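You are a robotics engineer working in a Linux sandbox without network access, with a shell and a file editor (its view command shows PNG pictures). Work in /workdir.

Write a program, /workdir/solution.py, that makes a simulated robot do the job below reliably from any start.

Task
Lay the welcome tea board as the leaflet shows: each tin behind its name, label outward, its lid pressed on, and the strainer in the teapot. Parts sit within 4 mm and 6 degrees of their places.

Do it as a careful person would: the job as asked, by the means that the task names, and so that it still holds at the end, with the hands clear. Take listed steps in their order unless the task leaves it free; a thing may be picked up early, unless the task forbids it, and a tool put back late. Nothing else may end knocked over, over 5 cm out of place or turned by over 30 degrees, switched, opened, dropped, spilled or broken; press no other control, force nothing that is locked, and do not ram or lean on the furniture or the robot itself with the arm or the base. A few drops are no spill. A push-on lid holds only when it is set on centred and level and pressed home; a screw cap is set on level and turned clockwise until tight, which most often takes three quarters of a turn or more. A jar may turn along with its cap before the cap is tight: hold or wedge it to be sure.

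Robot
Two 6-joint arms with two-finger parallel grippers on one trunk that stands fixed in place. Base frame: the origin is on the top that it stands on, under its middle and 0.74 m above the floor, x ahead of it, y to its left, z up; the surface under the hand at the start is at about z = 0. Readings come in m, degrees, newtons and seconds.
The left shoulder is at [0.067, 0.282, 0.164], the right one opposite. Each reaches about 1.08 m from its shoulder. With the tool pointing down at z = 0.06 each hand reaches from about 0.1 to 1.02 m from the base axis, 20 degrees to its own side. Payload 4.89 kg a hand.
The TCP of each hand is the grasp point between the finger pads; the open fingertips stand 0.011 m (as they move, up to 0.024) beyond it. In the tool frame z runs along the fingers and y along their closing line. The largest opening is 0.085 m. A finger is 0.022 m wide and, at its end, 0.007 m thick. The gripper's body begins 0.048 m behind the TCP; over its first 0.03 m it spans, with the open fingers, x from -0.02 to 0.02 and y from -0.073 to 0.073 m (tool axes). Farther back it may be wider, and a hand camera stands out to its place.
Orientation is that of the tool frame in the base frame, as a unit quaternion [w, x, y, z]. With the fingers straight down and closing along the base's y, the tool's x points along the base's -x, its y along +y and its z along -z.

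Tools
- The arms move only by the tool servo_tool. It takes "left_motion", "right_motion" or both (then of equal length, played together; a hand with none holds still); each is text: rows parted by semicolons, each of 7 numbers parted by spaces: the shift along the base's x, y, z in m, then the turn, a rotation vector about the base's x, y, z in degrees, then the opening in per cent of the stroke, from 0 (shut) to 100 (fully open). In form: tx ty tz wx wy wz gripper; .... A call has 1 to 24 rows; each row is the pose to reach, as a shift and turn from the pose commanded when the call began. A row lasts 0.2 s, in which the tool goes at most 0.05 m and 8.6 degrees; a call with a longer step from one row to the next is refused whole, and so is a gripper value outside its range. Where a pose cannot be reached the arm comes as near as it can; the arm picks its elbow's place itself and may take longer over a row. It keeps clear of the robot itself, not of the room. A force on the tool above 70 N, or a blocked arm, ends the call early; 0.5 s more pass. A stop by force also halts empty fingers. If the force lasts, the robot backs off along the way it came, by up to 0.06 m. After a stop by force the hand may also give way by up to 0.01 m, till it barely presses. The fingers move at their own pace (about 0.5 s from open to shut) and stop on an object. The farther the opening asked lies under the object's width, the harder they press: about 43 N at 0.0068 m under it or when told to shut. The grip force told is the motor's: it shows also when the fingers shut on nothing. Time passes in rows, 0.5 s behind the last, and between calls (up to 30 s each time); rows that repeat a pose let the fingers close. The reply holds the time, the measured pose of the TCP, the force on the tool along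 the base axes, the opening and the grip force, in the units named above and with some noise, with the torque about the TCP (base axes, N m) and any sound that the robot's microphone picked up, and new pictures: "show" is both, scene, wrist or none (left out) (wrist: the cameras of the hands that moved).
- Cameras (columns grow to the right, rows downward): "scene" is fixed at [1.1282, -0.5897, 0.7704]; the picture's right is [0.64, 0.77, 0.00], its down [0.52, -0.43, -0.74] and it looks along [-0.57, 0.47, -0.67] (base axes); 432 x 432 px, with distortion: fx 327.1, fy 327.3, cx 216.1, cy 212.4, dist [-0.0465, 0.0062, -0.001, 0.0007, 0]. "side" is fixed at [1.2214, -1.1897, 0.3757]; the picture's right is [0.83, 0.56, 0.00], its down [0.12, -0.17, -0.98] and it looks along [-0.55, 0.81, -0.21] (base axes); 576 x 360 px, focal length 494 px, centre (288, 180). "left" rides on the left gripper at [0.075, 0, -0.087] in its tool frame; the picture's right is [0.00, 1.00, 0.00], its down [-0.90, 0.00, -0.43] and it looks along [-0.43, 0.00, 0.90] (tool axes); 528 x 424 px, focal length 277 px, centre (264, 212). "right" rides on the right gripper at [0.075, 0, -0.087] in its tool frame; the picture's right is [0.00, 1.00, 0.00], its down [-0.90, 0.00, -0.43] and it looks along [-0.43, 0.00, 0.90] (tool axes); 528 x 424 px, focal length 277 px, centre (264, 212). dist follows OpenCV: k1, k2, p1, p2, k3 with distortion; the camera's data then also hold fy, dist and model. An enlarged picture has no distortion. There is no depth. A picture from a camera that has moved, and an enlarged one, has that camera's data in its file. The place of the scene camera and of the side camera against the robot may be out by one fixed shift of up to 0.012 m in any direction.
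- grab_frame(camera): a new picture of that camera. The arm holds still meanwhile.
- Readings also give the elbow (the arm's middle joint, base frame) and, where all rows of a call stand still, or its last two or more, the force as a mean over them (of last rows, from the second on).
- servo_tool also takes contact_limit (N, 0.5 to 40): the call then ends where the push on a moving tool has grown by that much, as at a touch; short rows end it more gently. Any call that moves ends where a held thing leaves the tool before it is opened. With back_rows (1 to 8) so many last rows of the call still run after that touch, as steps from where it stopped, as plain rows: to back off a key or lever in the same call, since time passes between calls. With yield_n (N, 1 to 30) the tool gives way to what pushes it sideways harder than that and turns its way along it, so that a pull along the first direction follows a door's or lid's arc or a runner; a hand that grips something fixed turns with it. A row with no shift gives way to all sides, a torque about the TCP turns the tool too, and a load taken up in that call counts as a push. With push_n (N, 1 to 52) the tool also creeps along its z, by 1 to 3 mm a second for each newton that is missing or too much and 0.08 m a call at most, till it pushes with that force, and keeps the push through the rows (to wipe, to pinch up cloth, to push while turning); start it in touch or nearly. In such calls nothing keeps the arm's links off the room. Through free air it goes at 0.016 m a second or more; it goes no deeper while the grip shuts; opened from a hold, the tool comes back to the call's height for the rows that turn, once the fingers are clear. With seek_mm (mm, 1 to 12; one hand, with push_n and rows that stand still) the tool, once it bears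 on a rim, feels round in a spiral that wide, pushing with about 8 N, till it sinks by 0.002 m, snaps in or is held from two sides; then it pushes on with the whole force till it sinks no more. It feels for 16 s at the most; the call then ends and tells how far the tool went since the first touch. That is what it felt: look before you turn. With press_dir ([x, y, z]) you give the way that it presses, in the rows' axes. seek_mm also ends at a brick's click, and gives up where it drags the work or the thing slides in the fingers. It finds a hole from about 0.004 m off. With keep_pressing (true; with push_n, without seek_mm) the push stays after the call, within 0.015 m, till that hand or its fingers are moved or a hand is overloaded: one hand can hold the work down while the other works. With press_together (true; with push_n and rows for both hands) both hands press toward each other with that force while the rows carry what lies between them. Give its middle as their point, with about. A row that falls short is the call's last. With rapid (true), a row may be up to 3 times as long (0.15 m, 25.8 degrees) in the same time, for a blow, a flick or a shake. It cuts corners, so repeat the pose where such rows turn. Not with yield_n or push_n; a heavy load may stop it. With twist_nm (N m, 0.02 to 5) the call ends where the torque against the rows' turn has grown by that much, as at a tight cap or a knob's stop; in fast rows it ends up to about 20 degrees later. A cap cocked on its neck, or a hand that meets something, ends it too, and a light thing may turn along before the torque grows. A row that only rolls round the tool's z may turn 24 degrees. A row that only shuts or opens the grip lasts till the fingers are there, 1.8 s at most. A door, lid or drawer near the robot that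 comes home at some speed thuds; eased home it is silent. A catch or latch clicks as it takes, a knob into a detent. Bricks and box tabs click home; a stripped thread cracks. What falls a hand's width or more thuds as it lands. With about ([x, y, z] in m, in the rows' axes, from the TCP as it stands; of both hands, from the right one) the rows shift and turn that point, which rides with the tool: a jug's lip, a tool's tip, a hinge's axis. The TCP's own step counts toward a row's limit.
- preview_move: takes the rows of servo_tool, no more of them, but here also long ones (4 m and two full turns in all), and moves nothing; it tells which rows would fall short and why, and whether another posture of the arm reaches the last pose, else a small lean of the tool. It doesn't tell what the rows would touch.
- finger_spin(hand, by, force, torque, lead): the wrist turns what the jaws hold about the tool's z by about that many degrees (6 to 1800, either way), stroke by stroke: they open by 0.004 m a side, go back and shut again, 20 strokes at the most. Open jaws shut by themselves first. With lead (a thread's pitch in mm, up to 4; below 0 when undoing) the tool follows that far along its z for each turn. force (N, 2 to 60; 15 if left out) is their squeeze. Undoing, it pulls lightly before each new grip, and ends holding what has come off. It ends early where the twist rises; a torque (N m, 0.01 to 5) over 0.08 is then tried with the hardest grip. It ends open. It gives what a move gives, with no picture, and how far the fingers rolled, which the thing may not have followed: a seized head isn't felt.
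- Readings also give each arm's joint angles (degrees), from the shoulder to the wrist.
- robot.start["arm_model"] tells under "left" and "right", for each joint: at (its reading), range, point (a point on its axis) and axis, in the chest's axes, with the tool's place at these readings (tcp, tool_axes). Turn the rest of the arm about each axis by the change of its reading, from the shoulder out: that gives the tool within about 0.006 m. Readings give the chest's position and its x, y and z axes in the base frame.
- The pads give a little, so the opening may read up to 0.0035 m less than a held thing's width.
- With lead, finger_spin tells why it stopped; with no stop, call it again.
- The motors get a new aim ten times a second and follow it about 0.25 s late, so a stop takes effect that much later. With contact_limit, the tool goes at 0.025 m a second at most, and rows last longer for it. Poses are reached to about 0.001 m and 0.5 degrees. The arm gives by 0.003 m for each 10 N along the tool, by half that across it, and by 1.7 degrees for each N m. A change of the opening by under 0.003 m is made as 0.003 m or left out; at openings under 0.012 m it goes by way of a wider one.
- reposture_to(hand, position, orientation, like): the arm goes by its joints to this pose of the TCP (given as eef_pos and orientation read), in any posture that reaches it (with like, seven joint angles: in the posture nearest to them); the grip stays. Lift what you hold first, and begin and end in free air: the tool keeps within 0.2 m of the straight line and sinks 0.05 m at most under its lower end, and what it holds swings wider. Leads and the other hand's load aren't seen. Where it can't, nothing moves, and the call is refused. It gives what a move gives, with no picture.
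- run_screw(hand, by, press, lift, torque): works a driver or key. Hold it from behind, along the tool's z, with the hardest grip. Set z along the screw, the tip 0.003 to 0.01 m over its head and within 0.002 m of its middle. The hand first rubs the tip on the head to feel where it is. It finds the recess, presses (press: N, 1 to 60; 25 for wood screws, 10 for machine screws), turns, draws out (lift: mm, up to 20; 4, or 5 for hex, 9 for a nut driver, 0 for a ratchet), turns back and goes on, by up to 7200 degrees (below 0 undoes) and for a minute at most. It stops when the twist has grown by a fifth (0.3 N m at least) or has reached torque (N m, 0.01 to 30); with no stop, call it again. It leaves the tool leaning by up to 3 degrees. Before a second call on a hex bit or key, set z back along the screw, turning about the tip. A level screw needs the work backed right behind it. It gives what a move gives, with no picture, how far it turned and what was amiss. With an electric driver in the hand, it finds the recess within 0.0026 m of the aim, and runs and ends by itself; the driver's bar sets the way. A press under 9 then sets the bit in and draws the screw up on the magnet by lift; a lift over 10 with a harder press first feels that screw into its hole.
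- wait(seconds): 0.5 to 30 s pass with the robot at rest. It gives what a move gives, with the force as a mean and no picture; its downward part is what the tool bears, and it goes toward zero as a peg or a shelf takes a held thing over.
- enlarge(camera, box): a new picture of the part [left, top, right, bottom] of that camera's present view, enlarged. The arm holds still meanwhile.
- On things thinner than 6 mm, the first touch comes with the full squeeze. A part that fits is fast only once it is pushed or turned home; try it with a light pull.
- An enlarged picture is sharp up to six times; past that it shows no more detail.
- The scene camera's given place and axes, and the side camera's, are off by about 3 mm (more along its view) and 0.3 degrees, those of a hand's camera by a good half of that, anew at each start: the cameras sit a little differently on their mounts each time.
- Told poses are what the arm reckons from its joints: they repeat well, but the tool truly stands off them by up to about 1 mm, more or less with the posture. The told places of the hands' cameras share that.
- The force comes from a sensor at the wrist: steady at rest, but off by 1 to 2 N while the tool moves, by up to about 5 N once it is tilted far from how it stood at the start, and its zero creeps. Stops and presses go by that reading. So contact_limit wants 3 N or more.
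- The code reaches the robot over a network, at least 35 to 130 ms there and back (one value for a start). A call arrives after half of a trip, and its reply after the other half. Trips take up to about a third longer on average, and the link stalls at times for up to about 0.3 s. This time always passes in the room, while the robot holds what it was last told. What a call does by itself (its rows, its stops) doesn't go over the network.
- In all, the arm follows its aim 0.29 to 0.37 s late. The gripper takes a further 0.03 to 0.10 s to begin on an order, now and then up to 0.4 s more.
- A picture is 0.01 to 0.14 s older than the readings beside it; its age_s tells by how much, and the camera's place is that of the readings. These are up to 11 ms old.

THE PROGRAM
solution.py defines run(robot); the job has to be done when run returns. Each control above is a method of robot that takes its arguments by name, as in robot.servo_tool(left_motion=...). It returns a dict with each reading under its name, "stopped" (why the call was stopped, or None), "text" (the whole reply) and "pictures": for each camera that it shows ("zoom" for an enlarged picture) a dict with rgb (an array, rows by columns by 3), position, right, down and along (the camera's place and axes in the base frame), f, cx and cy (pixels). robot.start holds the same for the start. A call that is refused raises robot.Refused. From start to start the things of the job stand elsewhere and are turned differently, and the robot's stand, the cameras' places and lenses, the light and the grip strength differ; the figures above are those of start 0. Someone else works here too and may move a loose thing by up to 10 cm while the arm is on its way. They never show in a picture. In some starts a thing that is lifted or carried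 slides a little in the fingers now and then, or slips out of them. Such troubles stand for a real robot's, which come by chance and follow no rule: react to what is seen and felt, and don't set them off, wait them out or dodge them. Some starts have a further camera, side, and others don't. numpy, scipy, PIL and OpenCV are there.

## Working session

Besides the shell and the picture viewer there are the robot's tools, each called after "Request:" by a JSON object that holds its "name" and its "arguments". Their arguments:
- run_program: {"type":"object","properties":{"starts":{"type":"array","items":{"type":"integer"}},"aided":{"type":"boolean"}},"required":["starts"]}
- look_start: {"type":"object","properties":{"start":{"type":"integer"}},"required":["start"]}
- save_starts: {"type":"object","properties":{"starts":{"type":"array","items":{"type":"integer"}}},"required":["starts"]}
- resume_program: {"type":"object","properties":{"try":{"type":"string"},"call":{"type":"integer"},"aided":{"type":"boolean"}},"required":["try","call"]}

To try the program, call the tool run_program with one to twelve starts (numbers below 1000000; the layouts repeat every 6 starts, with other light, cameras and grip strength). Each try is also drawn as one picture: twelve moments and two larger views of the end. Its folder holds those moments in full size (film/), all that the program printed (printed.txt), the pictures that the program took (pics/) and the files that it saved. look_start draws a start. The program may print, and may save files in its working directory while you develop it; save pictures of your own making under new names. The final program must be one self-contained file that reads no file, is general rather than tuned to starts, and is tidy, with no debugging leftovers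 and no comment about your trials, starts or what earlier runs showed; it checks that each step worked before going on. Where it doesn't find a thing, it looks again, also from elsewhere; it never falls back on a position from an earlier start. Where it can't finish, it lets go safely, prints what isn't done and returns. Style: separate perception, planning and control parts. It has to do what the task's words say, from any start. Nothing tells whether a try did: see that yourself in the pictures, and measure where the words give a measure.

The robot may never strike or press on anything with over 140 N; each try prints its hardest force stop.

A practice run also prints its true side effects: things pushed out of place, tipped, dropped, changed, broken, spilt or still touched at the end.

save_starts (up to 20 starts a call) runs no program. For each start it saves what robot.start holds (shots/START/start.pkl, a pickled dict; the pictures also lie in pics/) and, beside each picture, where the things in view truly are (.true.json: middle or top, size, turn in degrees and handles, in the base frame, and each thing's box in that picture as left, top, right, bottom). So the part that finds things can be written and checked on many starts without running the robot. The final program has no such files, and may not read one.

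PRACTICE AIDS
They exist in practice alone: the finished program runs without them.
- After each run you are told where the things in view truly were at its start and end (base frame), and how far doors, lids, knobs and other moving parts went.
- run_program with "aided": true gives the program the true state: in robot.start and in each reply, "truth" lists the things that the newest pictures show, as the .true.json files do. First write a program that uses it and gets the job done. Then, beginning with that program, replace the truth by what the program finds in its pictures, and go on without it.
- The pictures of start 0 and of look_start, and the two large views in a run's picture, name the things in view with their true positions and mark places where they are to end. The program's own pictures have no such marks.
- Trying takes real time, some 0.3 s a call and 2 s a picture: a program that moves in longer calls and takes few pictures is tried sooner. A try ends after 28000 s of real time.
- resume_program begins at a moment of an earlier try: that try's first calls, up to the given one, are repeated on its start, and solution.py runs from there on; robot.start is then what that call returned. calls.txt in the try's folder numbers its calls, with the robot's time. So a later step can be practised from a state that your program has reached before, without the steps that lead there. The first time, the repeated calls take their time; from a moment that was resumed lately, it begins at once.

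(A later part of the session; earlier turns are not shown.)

Request:
{"name": "run_program", "arguments": {"starts": [75,76,77,78,79,80,81,82,83,84,85,86]}}

```text
start 75: the program ran to its end; ended at 1023 s after 575 calls; force stops 0; side effects: none; picture: runs/032_start75/film.png
truly, at the start (base frame, m): bamboo tea board middle [0.491, -0.087, 0.027], turned 93.0 degrees; small water bottle middle [0.382, -0.53, 0.076], turned 92.0 degrees; small water bottle middle [0.376, -0.374, 0.076], turned 92.0 degrees; sencha tea tin middle [0.411, 0.353, 0.041], turned 92.0 degrees; breakfast tea tin middle [0.416, 0.197, 0.041], turned 92.0 degrees; jasmine tea tin middle [0.414, 0.275, 0.041], turned 92.0 degrees; teapot middle [0.516, -0.449, 0.047], turned 92.0 degrees; tea strainer middle [0.411, -0.451, 0.032], turned 92.0 degrees; teapot lid middle [0.608, -0.517, 0.022], turned 92.0 degrees; tea cup middle [0.498, 0.198, 0.032], turned 92.0 degrees; tea cup middle [0.496, 0.279, 0.032], turned 92.0 degrees; sugar jar middle [0.493, 0.358, 0.029], turned 92.0 degrees; sugar jar lid middle [0.573, 0.318, 0.022], turned 92.0 degrees; sugar spoon middle [0.602, -0.441, 0.064], turned 92.0 degrees; sugar spoon middle [0.599, -0.377, 0.064], turned 92.0 degrees; tin lid middle [0.647, 0.208, 0.013], turned -178.0 degrees
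truly, at the end (base frame, m): bamboo tea board middle [0.491, -0.087, 0.027], turned 93.0 degrees; small water bottle middle [0.418, -0.247, 0.08], turned 11.0 degrees; small water bottle middle [0.414, -0.166, 0.08], turned 92.0 degrees; sencha tea tin middle [0.409, -0.071, 0.045], turned 93.0 degrees; breakfast tea tin middle [0.406, 0.0, 0.045], turned 92.0 degrees; jasmine tea tin middle [0.403, 0.069, 0.045], turned 93.0 degrees; teapot middle [0.555, -0.196, 0.051], turned 93.0 degrees; tea strainer middle [0.554, -0.194, 0.076], turned 109.0 degrees; teapot lid middle [0.554, -0.194, 0.11], turned 92.0 degrees; tea cup middle [0.567, -0.058, 0.036], turned 92.0 degrees; tea cup middle [0.563, 0.009, 0.036], turned 93.0 degrees; sugar jar middle [0.561, 0.077, 0.033], turned 92.0 degrees; sugar jar lid middle [0.561, 0.077, 0.065], turned 92.0 degrees; sugar spoon middle [0.497, -0.032, 0.08], turned 93.0 degrees; sugar spoon middle [0.494, 0.038, 0.08], turned 93.0 degrees; tin lid middle [0.409, -0.071, 0.077], turned 151.0 degrees
trouble: the bottle slipped out of the fingers
the tea board is laid

start 76: the program ran to its end; ended at 794 s after 451 calls; force stops 0; side effects: none; picture: runs/032_start76/film.png
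truly, at the start (base frame, m): bamboo tea board middle [0.495, -0.074, 0.027], turned 84.0 degrees; small water bottle middle [0.406, -0.498, 0.076], turned 90.0 degrees; small water bottle middle [0.406, -0.342, 0.076], turned 90.0 degrees; sencha tea tin middle [0.374, 0.365, 0.041], turned 100.0 degrees; breakfast tea tin middle [0.4, 0.211, 0.041], turned 100.0 degrees; jasmine tea tin middle [0.387, 0.288, 0.041], turned 100.0 degrees; teapot middle [0.543, -0.423, 0.047], turned 90.0 degrees; tea strainer middle [0.438, -0.42, 0.032], turned 90.0 degrees; teapot lid middle [0.633, -0.495, 0.022], turned 90.0 degrees; tea cup middle [0.481, 0.224, 0.032], turned 100.0 degrees; tea cup middle [0.468, 0.303, 0.032], turned 100.0 degrees; sugar jar middle [0.454, 0.381, 0.029], turned 100.0 degrees; sugar jar lid middle [0.54, 0.352, 0.022], turned 100.0 degrees; sugar spoon middle [0.629, -0.418, 0.064], turned 90.0 degrees; sugar spoon middle [0.63, -0.354, 0.064], turned 90.0 degrees; tin lid middle [0.627, 0.253, 0.013], turned -170.0 degrees
truly, at the end (base frame, m): bamboo tea board middle [0.495, -0.074, 0.027], turned 84.0 degrees; small water bottle middle [0.4, -0.22, 0.08], turned 86.0 degrees; small water bottle middle [0.408, -0.141, 0.08], turned 90.0 degrees; sencha tea tin middle [0.417, -0.047, 0.045], turned 84.0 degrees; breakfast tea tin middle [0.424, 0.024, 0.045], turned 84.0 degrees; jasmine tea tin middle [0.431, 0.093, 0.045], turned 84.0 degrees; teapot middle [0.544, -0.192, 0.051], turned 84.0 degrees; tea strainer middle [0.544, -0.19, 0.076], turned 90.0 degrees; teapot lid middle [0.544, -0.19, 0.11], turned 90.0 degrees; tea cup middle [0.575, -0.057, 0.036], turned 100.0 degrees; tea cup middle [0.582, 0.009, 0.036], turned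 99.0 degrees; sugar jar middle [0.589, 0.077, 0.033], turned 100.0 degrees; sugar jar lid middle [0.59, 0.078, 0.065], turned 100.0 degrees; sugar spoon middle [0.509, -0.02, 0.08], turned 84.0 degrees; sugar spoon middle [0.517, 0.05, 0.08], turned 84.0 degrees; tin lid middle [0.417, -0.047, 0.077], turned -153.0 degrees
trouble: the teapot slipped out of the fingers
the tea board is laid

start 77: the program ran to its end; ended at 759 s after 446 calls; force stops 0; side effects: none; picture: runs/032_start77/film.png
truly, at the start (base frame, m): bamboo tea board middle [0.486, -0.08, 0.027], turned 92.0 degrees; small water bottle middle [0.407, -0.506, 0.076], turned 86.0 degrees; small water bottle middle [0.417, -0.351, 0.076], turned 86.0 degrees; sencha tea tin middle [0.406, 0.367, 0.041], turned 90.0 degrees; breakfast tea tin middle [0.406, 0.211, 0.041], turned 90.0 degrees; jasmine tea tin middle [0.406, 0.289, 0.041], turned 90.0 degrees; teapot middle [0.549, -0.44, 0.047], turned 86.0 degrees; tea strainer middle [0.444, -0.431, 0.032], turned 86.0 degrees; teapot lid middle [0.634, -0.517, 0.022], turned 86.0 degrees; tea cup middle [0.488, 0.21, 0.032], turned 90.0 degrees; tea cup middle [0.488, 0.291, 0.032], turned 90.0 degrees; sugar jar middle [0.488, 0.37, 0.029], turned 90.0 degrees; sugar jar lid middle [0.567, 0.327, 0.022], turned 90.0 degrees; sugar spoon middle [0.635, -0.44, 0.064], turned 86.0 degrees; sugar spoon middle [0.64, -0.376, 0.064], turned 86.0 degrees; tin lid middle [0.637, 0.215, 0.013], turned -180.0 degrees
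truly, at the end (base frame, m): bamboo tea board middle [0.486, -0.08, 0.027], turned 92.0 degrees; small water bottle middle [0.413, -0.239, 0.08], turned 72.0 degrees; small water bottle middle [0.41, -0.157, 0.08], turned 87.0 degrees; sencha tea tin middle [0.406, -0.063, 0.045], turned 92.0 degrees; breakfast tea tin middle [0.403, 0.007, 0.045], turned 92.0 degrees; jasmine tea tin middle [0.401, 0.076, 0.045], turned 92.0 degrees; teapot middle [0.55, -0.19, 0.051], turned 92.0 degrees; tea strainer middle [0.549, -0.187, 0.076], turned 81.0 degrees; teapot lid middle [0.55, -0.187, 0.11], turned 86.0 degrees; tea cup middle [0.563, -0.053, 0.036], turned 87.0 degrees; tea cup middle [0.56, 0.016, 0.036], turned 92.0 degrees; sugar jar middle [0.558, 0.082, 0.033], turned 74.0 degrees; sugar jar lid middle [0.558, 0.082, 0.065], turned 90.0 degrees; sugar spoon middle [0.493, -0.025, 0.08], turned 92.0 degrees; sugar spoon middle [0.491, 0.045, 0.08], turned 92.0 degrees; tin lid middle [0.406, -0.063, 0.077], turned 180.0 degrees
the tea board is laid

start 78: the program ran to its end; ended at 750 s after 436 calls; force stops 0; side effects: none; picture: runs/032_start78/film.png
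truly, at the start (base frame, m): bamboo tea board middle [0.494, -0.08, 0.027], turned 85.0 degrees; small water bottle middle [0.373, -0.503, 0.076], turned 84.0 degrees; small water bottle middle [0.389, -0.348, 0.076], turned 84.0 degrees; sencha tea tin middle [0.377, 0.391, 0.041], turned 89.0 degrees; breakfast tea tin middle [0.374, 0.235, 0.041], turned 89.0 degrees; jasmine tea tin middle [0.375, 0.313, 0.041], turned 89.0 degrees; teapot middle [0.517, -0.442, 0.047], turned 84.0 degrees; tea strainer middle [0.413, -0.429, 0.032], turned 84.0 degrees; teapot lid middle [0.599, -0.523, 0.022], turned 84.0 degrees; tea cup middle [0.456, 0.233, 0.032], turned 89.0 degrees; tea cup middle [0.457, 0.314, 0.032], turned 89.0 degrees; sugar jar middle [0.459, 0.393, 0.029], turned 89.0 degrees; sugar jar lid middle [0.537, 0.348, 0.022], turned 89.0 degrees; sugar spoon middle [0.604, -0.446, 0.064], turned 84.0 degrees; sugar spoon middle [0.611, -0.382, 0.064], turned 84.0 degrees; tin lid middle [0.605, 0.235, 0.013], turned 179.0 degrees
truly, at the end (base frame, m): bamboo tea board middle [0.494, -0.08, 0.027], turned 85.0 degrees; small water bottle middle [0.401, -0.228, 0.08], turned 69.0 degrees; small water bottle middle [0.409, -0.147, 0.08], turned 84.0 degrees; sencha tea tin middle [0.416, -0.053, 0.045], turned 85.0 degrees; breakfast tea tin middle [0.421, 0.017, 0.045], turned 85.0 degrees; jasmine tea tin middle [0.427, 0.085, 0.045], turned 85.0 degrees; teapot middle [0.544, -0.197, 0.051], turned 85.0 degrees; tea strainer middle [0.543, -0.195, 0.076], turned 84.0 degrees; teapot lid middle [0.543, -0.195, 0.11], turned 84.0 degrees; tea cup middle [0.573, -0.062, 0.036], turned 89.0 degrees; tea cup middle [0.579, 0.005, 0.036], turned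 88.0 degrees; sugar jar middle [0.585, 0.072, 0.033], turned 74.0 degrees; sugar jar lid middle [0.586, 0.071, 0.065], turned 90.0 degrees; sugar spoon middle [0.511, -0.026, 0.08], turned 85.0 degrees; sugar spoon middle [0.514, 0.044, 0.08], turned 85.0 degrees; tin lid middle [0.416, -0.053, 0.077], turned 180.0 degrees
the tea board is laid

start 79: the program ran to its end; ended at 771 s after 436 calls; force stops 0; side effects: none; picture: runs/032_start79/film.png
truly, at the start (base frame, m): bamboo tea board middle [0.424, -0.077, 0.027], turned 91.0 degrees; small water bottle middle [0.369, -0.512, 0.076], turned 82.0 degrees; small water bottle middle [0.391, -0.358, 0.076], turned 82.0 degrees; sencha tea tin middle [0.395, 0.389, 0.041], turned 83.0 degrees; breakfast tea tin middle [0.376, 0.234, 0.041], turned 83.0 degrees; jasmine tea tin middle [0.385, 0.312, 0.041], turned 83.0 degrees; teapot middle [0.515, -0.457, 0.047], turned 82.0 degrees; tea strainer middle [0.412, -0.44, 0.032], turned 82.0 degrees; teapot lid middle [0.594, -0.54, 0.022], turned 82.0 degrees; tea cup middle [0.457, 0.223, 0.032], turned 83.0 degrees; tea cup middle [0.467, 0.304, 0.032], turned 83.0 degrees; sugar jar middle [0.476, 0.382, 0.029], turned 83.0 degrees; sugar jar lid middle [0.55, 0.33, 0.022], turned 83.0 degrees; sugar spoon middle [0.602, -0.464, 0.064], turned 82.0 degrees; sugar spoon middle [0.611, -0.4, 0.064], turned 82.0 degrees; tin lid middle [0.606, 0.211, 0.013], turned 173.0 degrees
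truly, at the end (base frame, m): bamboo tea board middle [0.424, -0.077, 0.027], turned 91.0 degrees; small water bottle middle [0.346, -0.232, 0.08], turned 82.0 degrees; small water bottle middle [0.345, -0.153, 0.08], turned 81.0 degrees; sencha tea tin middle [0.345, -0.058, 0.045], turned 91.0 degrees; breakfast tea tin middle [0.343, 0.012, 0.045], turned 91.0 degrees; jasmine tea tin middle [0.343, 0.081, 0.045], turned 91.0 degrees; teapot middle [0.486, -0.189, 0.051], turned 91.0 degrees; tea strainer middle [0.486, -0.187, 0.076], turned 70.0 degrees; teapot lid middle [0.487, -0.187, 0.11], turned 82.0 degrees; tea cup middle [0.501, -0.052, 0.036], turned 84.0 degrees; tea cup middle [0.5, 0.016, 0.036], turned 84.0 degrees; sugar jar middle [0.5, 0.084, 0.033], turned 84.0 degrees; sugar jar lid middle [0.5, 0.084, 0.065], turned 83.0 degrees; sugar spoon middle [0.433, -0.022, 0.08], turned 90.0 degrees; sugar spoon middle [0.433, 0.047, 0.08], turned 90.0 degrees; tin lid middle [0.345, -0.058, 0.077], turned 174.0 degrees
the tea board is laid

start 80: the program ran to its end; ended at 789 s after 463 calls; force stops 0; side effects: none; picture: runs/032_start80/film.png
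truly, at the start (base frame, m): bamboo tea board middle [0.466, -0.071, 0.027], turned 94.0 degrees; small water bottle middle [0.404, -0.53, 0.076], turned 93.0 degrees; small water bottle middle [0.396, -0.374, 0.076], turned 93.0 degrees; sencha tea tin middle [0.409, 0.379, 0.041], turned 85.0 degrees; breakfast tea tin middle [0.396, 0.223, 0.041], turned 85.0 degrees; jasmine tea tin middle [0.402, 0.301, 0.041], turned 85.0 degrees; teapot middle [0.537, -0.447, 0.047], turned 93.0 degrees; tea strainer middle [0.432, -0.45, 0.032], turned 93.0 degrees; teapot lid middle [0.631, -0.514, 0.022], turned 93.0 degrees; tea cup middle [0.477, 0.216, 0.032], turned 85.0 degrees; tea cup middle [0.484, 0.296, 0.032], turned 85.0 degrees; sugar jar middle [0.491, 0.375, 0.029], turned 85.0 degrees; sugar jar lid middle [0.566, 0.326, 0.022], turned 85.0 degrees; sugar spoon middle [0.624, -0.437, 0.064], turned 93.0 degrees; sugar spoon middle [0.62, -0.373, 0.064], turned 93.0 degrees; tin lid middle [0.626, 0.208, 0.013], turned 175.0 degrees
truly, at the end (base frame, m): bamboo tea board middle [0.466, -0.071, 0.027], turned 94.0 degrees; small water bottle middle [0.398, -0.231, 0.08], turned 93.0 degrees; small water bottle middle [0.391, -0.151, 0.08], turned 93.0 degrees; sencha tea tin middle [0.385, -0.057, 0.045], turned 94.0 degrees; breakfast tea tin middle [0.379, 0.013, 0.045], turned 94.0 degrees; jasmine tea tin middle [0.373, 0.081, 0.045], turned 94.0 degrees; teapot middle [0.533, -0.179, 0.051], turned 94.0 degrees; tea strainer middle [0.533, -0.177, 0.076], turned 93.0 degrees; teapot lid middle [0.533, -0.177, 0.11], turned 92.0 degrees; tea cup middle [0.541, -0.041, 0.036], turned 85.0 degrees; tea cup middle [0.536, 0.026, 0.036], turned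 85.0 degrees; sugar jar middle [0.532, 0.094, 0.033], turned 85.0 degrees; sugar jar lid middle [0.532, 0.094, 0.065], turned 85.0 degrees; sugar spoon middle [0.47, -0.016, 0.08], turned 94.0 degrees; sugar spoon middle [0.465, 0.054, 0.08], turned 94.0 degrees; tin lid middle [0.385, -0.057, 0.077], turned 177.0 degrees
trouble: the tin lid is not where it was
the tea board is laid

start 81: the program ran to its end; ended at 778 s after 444 calls; force stops 0; side effects: none; picture: runs/032_start81/film.png
truly, at the start (base frame, m): bamboo tea board middle [0.491, -0.087, 0.027], turned 93.0 degrees; small water bottle middle [0.382, -0.53, 0.076], turned 92.0 degrees; small water bottle middle [0.376, -0.374, 0.076], turned 92.0 degrees; sencha tea tin middle [0.411, 0.353, 0.041], turned 92.0 degrees; breakfast tea tin middle [0.416, 0.197, 0.041], turned 92.0 degrees; jasmine tea tin middle [0.414, 0.275, 0.041], turned 92.0 degrees; teapot middle [0.516, -0.449, 0.047], turned 92.0 degrees; tea strainer middle [0.411, -0.451, 0.032], turned 92.0 degrees; teapot lid middle [0.608, -0.517, 0.022], turned 92.0 degrees; tea cup middle [0.498, 0.198, 0.032], turned 92.0 degrees; tea cup middle [0.496, 0.279, 0.032], turned 92.0 degrees; sugar jar middle [0.493, 0.358, 0.029], turned 92.0 degrees; sugar jar lid middle [0.573, 0.318, 0.022], turned 92.0 degrees; sugar spoon middle [0.602, -0.441, 0.064], turned 92.0 degrees; sugar spoon middle [0.599, -0.377, 0.064], turned 92.0 degrees; tin lid middle [0.647, 0.208, 0.013], turned -178.0 degrees
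truly, at the end (base frame, m): bamboo tea board middle [0.491, -0.087, 0.027], turned 93.0 degrees; small water bottle middle [0.418, -0.246, 0.08], turned 94.0 degrees; small water bottle middle [0.414, -0.165, 0.08], turned 92.0 degrees; sencha tea tin middle [0.409, -0.071, 0.045], turned 92.0 degrees; breakfast tea tin middle [0.407, 0.0, 0.045], turned 93.0 degrees; jasmine tea tin middle [0.403, 0.069, 0.045], turned 92.0 degrees; teapot middle [0.556, -0.198, 0.051], turned 93.0 degrees; tea strainer middle [0.556, -0.194, 0.076], turned 91.0 degrees; teapot lid middle [0.557, -0.194, 0.11], turned 93.0 degrees; tea cup middle [0.567, -0.058, 0.036], turned 92.0 degrees; tea cup middle [0.563, 0.008, 0.036], turned 92.0 degrees; sugar jar middle [0.561, 0.077, 0.033], turned 92.0 degrees; sugar jar lid middle [0.561, 0.077, 0.065], turned 92.0 degrees; sugar spoon middle [0.496, -0.031, 0.08], turned 93.0 degrees; sugar spoon middle [0.493, 0.038, 0.08], turned 93.0 degrees; tin lid middle [0.409, -0.071, 0.077], turned 152.0 degrees
the tea board is laid

start 82: the program ran to its end; ended at 736 s after 449 calls; force stops 0; side effects: none; picture: runs/032_start82/film.png
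truly, at the start (base frame, m): bamboo tea board middle [0.495, -0.074, 0.027], turned 84.0 degrees; small water bottle middle [0.406, -0.498, 0.076], turned 90.0 degrees; small water bottle middle [0.406, -0.342, 0.076], turned 90.0 degrees; sencha tea tin middle [0.374, 0.365, 0.041], turned 100.0 degrees; breakfast tea tin middle [0.4, 0.211, 0.041], turned 100.0 degrees; jasmine tea tin middle [0.387, 0.288, 0.041], turned 100.0 degrees; teapot middle [0.543, -0.423, 0.047], turned 90.0 degrees; tea strainer middle [0.438, -0.42, 0.032], turned 90.0 degrees; teapot lid middle [0.633, -0.495, 0.022], turned 90.0 degrees; tea cup middle [0.481, 0.224, 0.032], turned 100.0 degrees; tea cup middle [0.468, 0.304, 0.032], turned 100.0 degrees; sugar jar middle [0.454, 0.381, 0.029], turned 100.0 degrees; sugar jar lid middle [0.539, 0.352, 0.022], turned 100.0 degrees; sugar spoon middle [0.63, -0.418, 0.064], turned 90.0 degrees; sugar spoon middle [0.63, -0.354, 0.064], turned 90.0 degrees; tin lid middle [0.627, 0.254, 0.013], turned -170.0 degrees
truly, at the end (base frame, m): bamboo tea board middle [0.495, -0.074, 0.027], turned 84.0 degrees; small water bottle middle [0.4, -0.22, 0.08], turned 90.0 degrees; small water bottle middle [0.408, -0.14, 0.08], turned 90.0 degrees; sencha tea tin middle [0.417, -0.046, 0.045], turned 84.0 degrees; breakfast tea tin middle [0.425, 0.024, 0.045], turned 84.0 degrees; jasmine tea tin middle [0.432, 0.094, 0.045], turned 84.0 degrees; teapot middle [0.544, -0.191, 0.051], turned 84.0 degrees; tea strainer middle [0.544, -0.188, 0.076], turned 89.0 degrees; teapot lid middle [0.544, -0.189, 0.11], turned 90.0 degrees; tea cup middle [0.575, -0.057, 0.036], turned 100.0 degrees; tea cup middle [0.582, 0.011, 0.036], turned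 99.0 degrees; sugar jar middle [0.589, 0.078, 0.033], turned 100.0 degrees; sugar jar lid middle [0.589, 0.079, 0.065], turned 100.0 degrees; sugar spoon middle [0.51, -0.019, 0.08], turned 84.0 degrees; sugar spoon middle [0.521, 0.05, 0.08], turned 84.0 degrees; tin lid middle [0.417, -0.046, 0.078], turned -170.0 degrees
trouble: the cup is not where it was
the tea board is laid

start 83: the program ran to its end; ended at 739 s after 434 calls; force stops 0; side effects: none; picture: runs/032_start83/film.png
truly, at the start (base frame, m): bamboo tea board middle [0.486, -0.08, 0.027], turned 92.0 degrees; small water bottle middle [0.407, -0.506, 0.076], turned 86.0 degrees; small water bottle middle [0.417, -0.351, 0.076], turned 86.0 degrees; sencha tea tin middle [0.406, 0.367, 0.041], turned 90.0 degrees; breakfast tea tin middle [0.406, 0.211, 0.041], turned 90.0 degrees; jasmine tea tin middle [0.406, 0.289, 0.041], turned 90.0 degrees; teapot middle [0.549, -0.44, 0.047], turned 86.0 degrees; tea strainer middle [0.444, -0.43, 0.032], turned 86.0 degrees; teapot lid middle [0.634, -0.517, 0.022], turned 86.0 degrees; tea cup middle [0.488, 0.21, 0.032], turned 90.0 degrees; tea cup middle [0.488, 0.291, 0.032], turned 90.0 degrees; sugar jar middle [0.488, 0.37, 0.029], turned 90.0 degrees; sugar jar lid middle [0.567, 0.327, 0.022], turned 90.0 degrees; sugar spoon middle [0.636, -0.44, 0.064], turned 86.0 degrees; sugar spoon middle [0.64, -0.376, 0.064], turned 86.0 degrees; tin lid middle [0.637, 0.215, 0.013], turned -180.0 degrees
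truly, at the end (base frame, m): bamboo tea board middle [0.486, -0.08, 0.027], turned 92.0 degrees; small water bottle middle [0.413, -0.238, 0.08], turned 71.0 degrees; small water bottle middle [0.409, -0.156, 0.08], turned 86.0 degrees; sencha tea tin middle [0.406, -0.062, 0.045], turned 92.0 degrees; breakfast tea tin middle [0.403, 0.007, 0.045], turned 92.0 degrees; jasmine tea tin middle [0.4, 0.077, 0.045], turned 92.0 degrees; teapot middle [0.551, -0.189, 0.051], turned 92.0 degrees; tea strainer middle [0.551, -0.187, 0.076], turned 86.0 degrees; teapot lid middle [0.551, -0.187, 0.11], turned 85.0 degrees; tea cup middle [0.563, -0.053, 0.036], turned 90.0 degrees; tea cup middle [0.561, 0.016, 0.036], turned 91.0 degrees; sugar jar middle [0.557, 0.083, 0.033], turned 75.0 degrees; sugar jar lid middle [0.557, 0.083, 0.065], turned 90.0 degrees; sugar spoon middle [0.497, -0.025, 0.08], turned 92.0 degrees; sugar spoon middle [0.49, 0.045, 0.08], turned 92.0 degrees; tin lid middle [0.406, -0.062, 0.077], turned 179.0 degrees
the tea board is laid

start 84: the program ran to its end; ended at 790 s after 460 calls; force stops 0; side effects: none; picture: runs/032_start84/film.png
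truly, at the start (base frame, m): bamboo tea board middle [0.494, -0.08, 0.027], turned 85.0 degrees; small water bottle middle [0.373, -0.503, 0.076], turned 84.0 degrees; small water bottle middle [0.39, -0.348, 0.076], turned 84.0 degrees; sencha tea tin middle [0.376, 0.391, 0.041], turned 89.0 degrees; breakfast tea tin middle [0.374, 0.235, 0.041], turned 89.0 degrees; jasmine tea tin middle [0.375, 0.313, 0.041], turned 89.0 degrees; teapot middle [0.517, -0.442, 0.047], turned 84.0 degrees; tea strainer middle [0.413, -0.429, 0.032], turned 84.0 degrees; teapot lid middle [0.599, -0.523, 0.022], turned 84.0 degrees; tea cup middle [0.456, 0.233, 0.032], turned 89.0 degrees; tea cup middle [0.457, 0.314, 0.032], turned 89.0 degrees; sugar jar middle [0.459, 0.393, 0.029], turned 89.0 degrees; sugar jar lid middle [0.537, 0.348, 0.022], turned 89.0 degrees; sugar spoon middle [0.604, -0.446, 0.064], turned 84.0 degrees; sugar spoon middle [0.611, -0.382, 0.064], turned 84.0 degrees; tin lid middle [0.605, 0.235, 0.013], turned 179.0 degrees
truly, at the end (base frame, m): bamboo tea board middle [0.494, -0.08, 0.027], turned 85.0 degrees; small water bottle middle [0.402, -0.228, 0.08], turned 83.0 degrees; small water bottle middle [0.409, -0.147, 0.08], turned 83.0 degrees; sencha tea tin middle [0.416, -0.053, 0.045], turned 85.0 degrees; breakfast tea tin middle [0.422, 0.016, 0.045], turned 85.0 degrees; jasmine tea tin middle [0.428, 0.086, 0.045], turned 85.0 degrees; teapot middle [0.544, -0.196, 0.051], turned 86.0 degrees; tea strainer middle [0.544, -0.194, 0.076], turned 83.0 degrees; teapot lid middle [0.545, -0.195, 0.11], turned 85.0 degrees; tea cup middle [0.573, -0.061, 0.036], turned 88.0 degrees; tea cup middle [0.579, 0.005, 0.036], turned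 89.0 degrees; sugar jar middle [0.585, 0.073, 0.033], turned 74.0 degrees; sugar jar lid middle [0.585, 0.073, 0.065], turned 89.0 degrees; sugar spoon middle [0.507, -0.026, 0.08], turned 85.0 degrees; sugar spoon middle [0.513, 0.044, 0.08], turned 85.0 degrees; tin lid middle [0.416, -0.053, 0.077], turned 179.0 degrees
trouble: the jasmine tin is not where it was
the tea board is laid

start 85: the program ran to its end; ended at 1018 s after 596 calls; force stops 0; side effects: none; picture: runs/032_start85/film.png
truly, at the start (base frame, m): bamboo tea board middle [0.424, -0.077, 0.027], turned 91.0 degrees; small water bottle middle [0.369, -0.512, 0.076], turned 82.0 degrees; small water bottle middle [0.391, -0.358, 0.076], turned 82.0 degrees; sencha tea tin middle [0.395, 0.389, 0.041], turned 83.0 degrees; breakfast tea tin middle [0.376, 0.234, 0.041], turned 83.0 degrees; jasmine tea tin middle [0.385, 0.312, 0.041], turned 83.0 degrees; teapot middle [0.515, -0.457, 0.047], turned 82.0 degrees; tea strainer middle [0.412, -0.44, 0.032], turned 82.0 degrees; teapot lid middle [0.594, -0.54, 0.022], turned 82.0 degrees; tea cup middle [0.457, 0.223, 0.032], turned 83.0 degrees; tea cup middle [0.467, 0.304, 0.032], turned 83.0 degrees; sugar jar middle [0.476, 0.382, 0.029], turned 83.0 degrees; sugar jar lid middle [0.55, 0.33, 0.022], turned 83.0 degrees; sugar spoon middle [0.602, -0.464, 0.064], turned 82.0 degrees; sugar spoon middle [0.611, -0.4, 0.064], turned 82.0 degrees; tin lid middle [0.606, 0.211, 0.013], turned 173.0 degrees
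truly, at the end (base frame, m): bamboo tea board middle [0.424, -0.077, 0.027], turned 91.0 degrees; small water bottle middle [0.346, -0.232, 0.08], turned 86.0 degrees; small water bottle middle [0.346, -0.153, 0.08], turned 82.0 degrees; sencha tea tin middle [0.344, -0.058, 0.045], turned 91.0 degrees; breakfast tea tin middle [0.344, 0.012, 0.045], turned 91.0 degrees; jasmine tea tin middle [0.343, 0.082, 0.045], turned 91.0 degrees; teapot middle [0.485, -0.189, 0.051], turned 90.0 degrees; tea strainer middle [0.484, -0.188, 0.076], turned 83.0 degrees; teapot lid middle [0.485, -0.187, 0.11], turned 81.0 degrees; tea cup middle [0.501, -0.052, 0.036], turned 75.0 degrees; tea cup middle [0.501, 0.015, 0.036], turned 83.0 degrees; sugar jar middle [0.5, 0.084, 0.033], turned 84.0 degrees; sugar jar lid middle [0.5, 0.084, 0.065], turned 83.0 degrees; sugar spoon middle [0.433, -0.023, 0.08], turned 91.0 degrees; sugar spoon middle [0.431, 0.048, 0.08], turned 91.0 degrees; tin lid middle [0.344, -0.058, 0.077], turned 178.0 degrees
trouble: the strainer does not go into its place
trouble: the strainer does not go into its place
trouble: the cup slipped out of the fingers
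the tea board is laid

start 86: the program ran to its end; ended at 773 s after 447 calls; force stops 0; side effects: none; picture: runs/032_start86/film.png
truly, at the start (base frame, m): bamboo tea board middle [0.466, -0.071, 0.027], turned 94.0 degrees; small water bottle middle [0.404, -0.53, 0.076], turned 93.0 degrees; small water bottle middle [0.396, -0.374, 0.076], turned 93.0 degrees; sencha tea tin middle [0.409, 0.379, 0.041], turned 85.0 degrees; breakfast tea tin middle [0.396, 0.223, 0.041], turned 85.0 degrees; jasmine tea tin middle [0.402, 0.301, 0.041], turned 85.0 degrees; teapot middle [0.537, -0.447, 0.047], turned 93.0 degrees; tea strainer middle [0.432, -0.45, 0.032], turned 93.0 degrees; teapot lid middle [0.631, -0.514, 0.022], turned 93.0 degrees; tea cup middle [0.477, 0.216, 0.032], turned 85.0 degrees; tea cup middle [0.484, 0.296, 0.032], turned 85.0 degrees; sugar jar middle [0.491, 0.375, 0.029], turned 85.0 degrees; sugar jar lid middle [0.566, 0.326, 0.022], turned 85.0 degrees; sugar spoon middle [0.624, -0.437, 0.064], turned 93.0 degrees; sugar spoon middle [0.62, -0.373, 0.064], turned 93.0 degrees; tin lid middle [0.626, 0.208, 0.013], turned 175.0 degrees
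truly, at the end (base frame, m): bamboo tea board middle [0.466, -0.071, 0.027], turned 94.0 degrees; small water bottle middle [0.397, -0.232, 0.08], turned 93.0 degrees; small water bottle middle [0.391, -0.152, 0.08], turned 93.0 degrees; sencha tea tin middle [0.384, -0.057, 0.045], turned 94.0 degrees; breakfast tea tin middle [0.379, 0.012, 0.045], turned 94.0 degrees; jasmine tea tin middle [0.374, 0.083, 0.045], turned 94.0 degrees; teapot middle [0.534, -0.179, 0.051], turned 95.0 degrees; tea strainer middle [0.533, -0.176, 0.076], turned 93.0 degrees; teapot lid middle [0.534, -0.176, 0.11], turned 93.0 degrees; tea cup middle [0.541, -0.041, 0.036], turned 85.0 degrees; tea cup middle [0.536, 0.026, 0.036], turned 85.0 degrees; sugar jar middle [0.532, 0.093, 0.033], turned 85.0 degrees; sugar jar lid middle [0.533, 0.093, 0.065], turned 85.0 degrees; sugar spoon middle [0.47, -0.016, 0.08], turned 94.0 degrees; sugar spoon middle [0.468, 0.055, 0.08], turned 94.0 degrees; tin lid middle [0.384, -0.057, 0.077], turned 177.0 degrees
the tea board is laid
```

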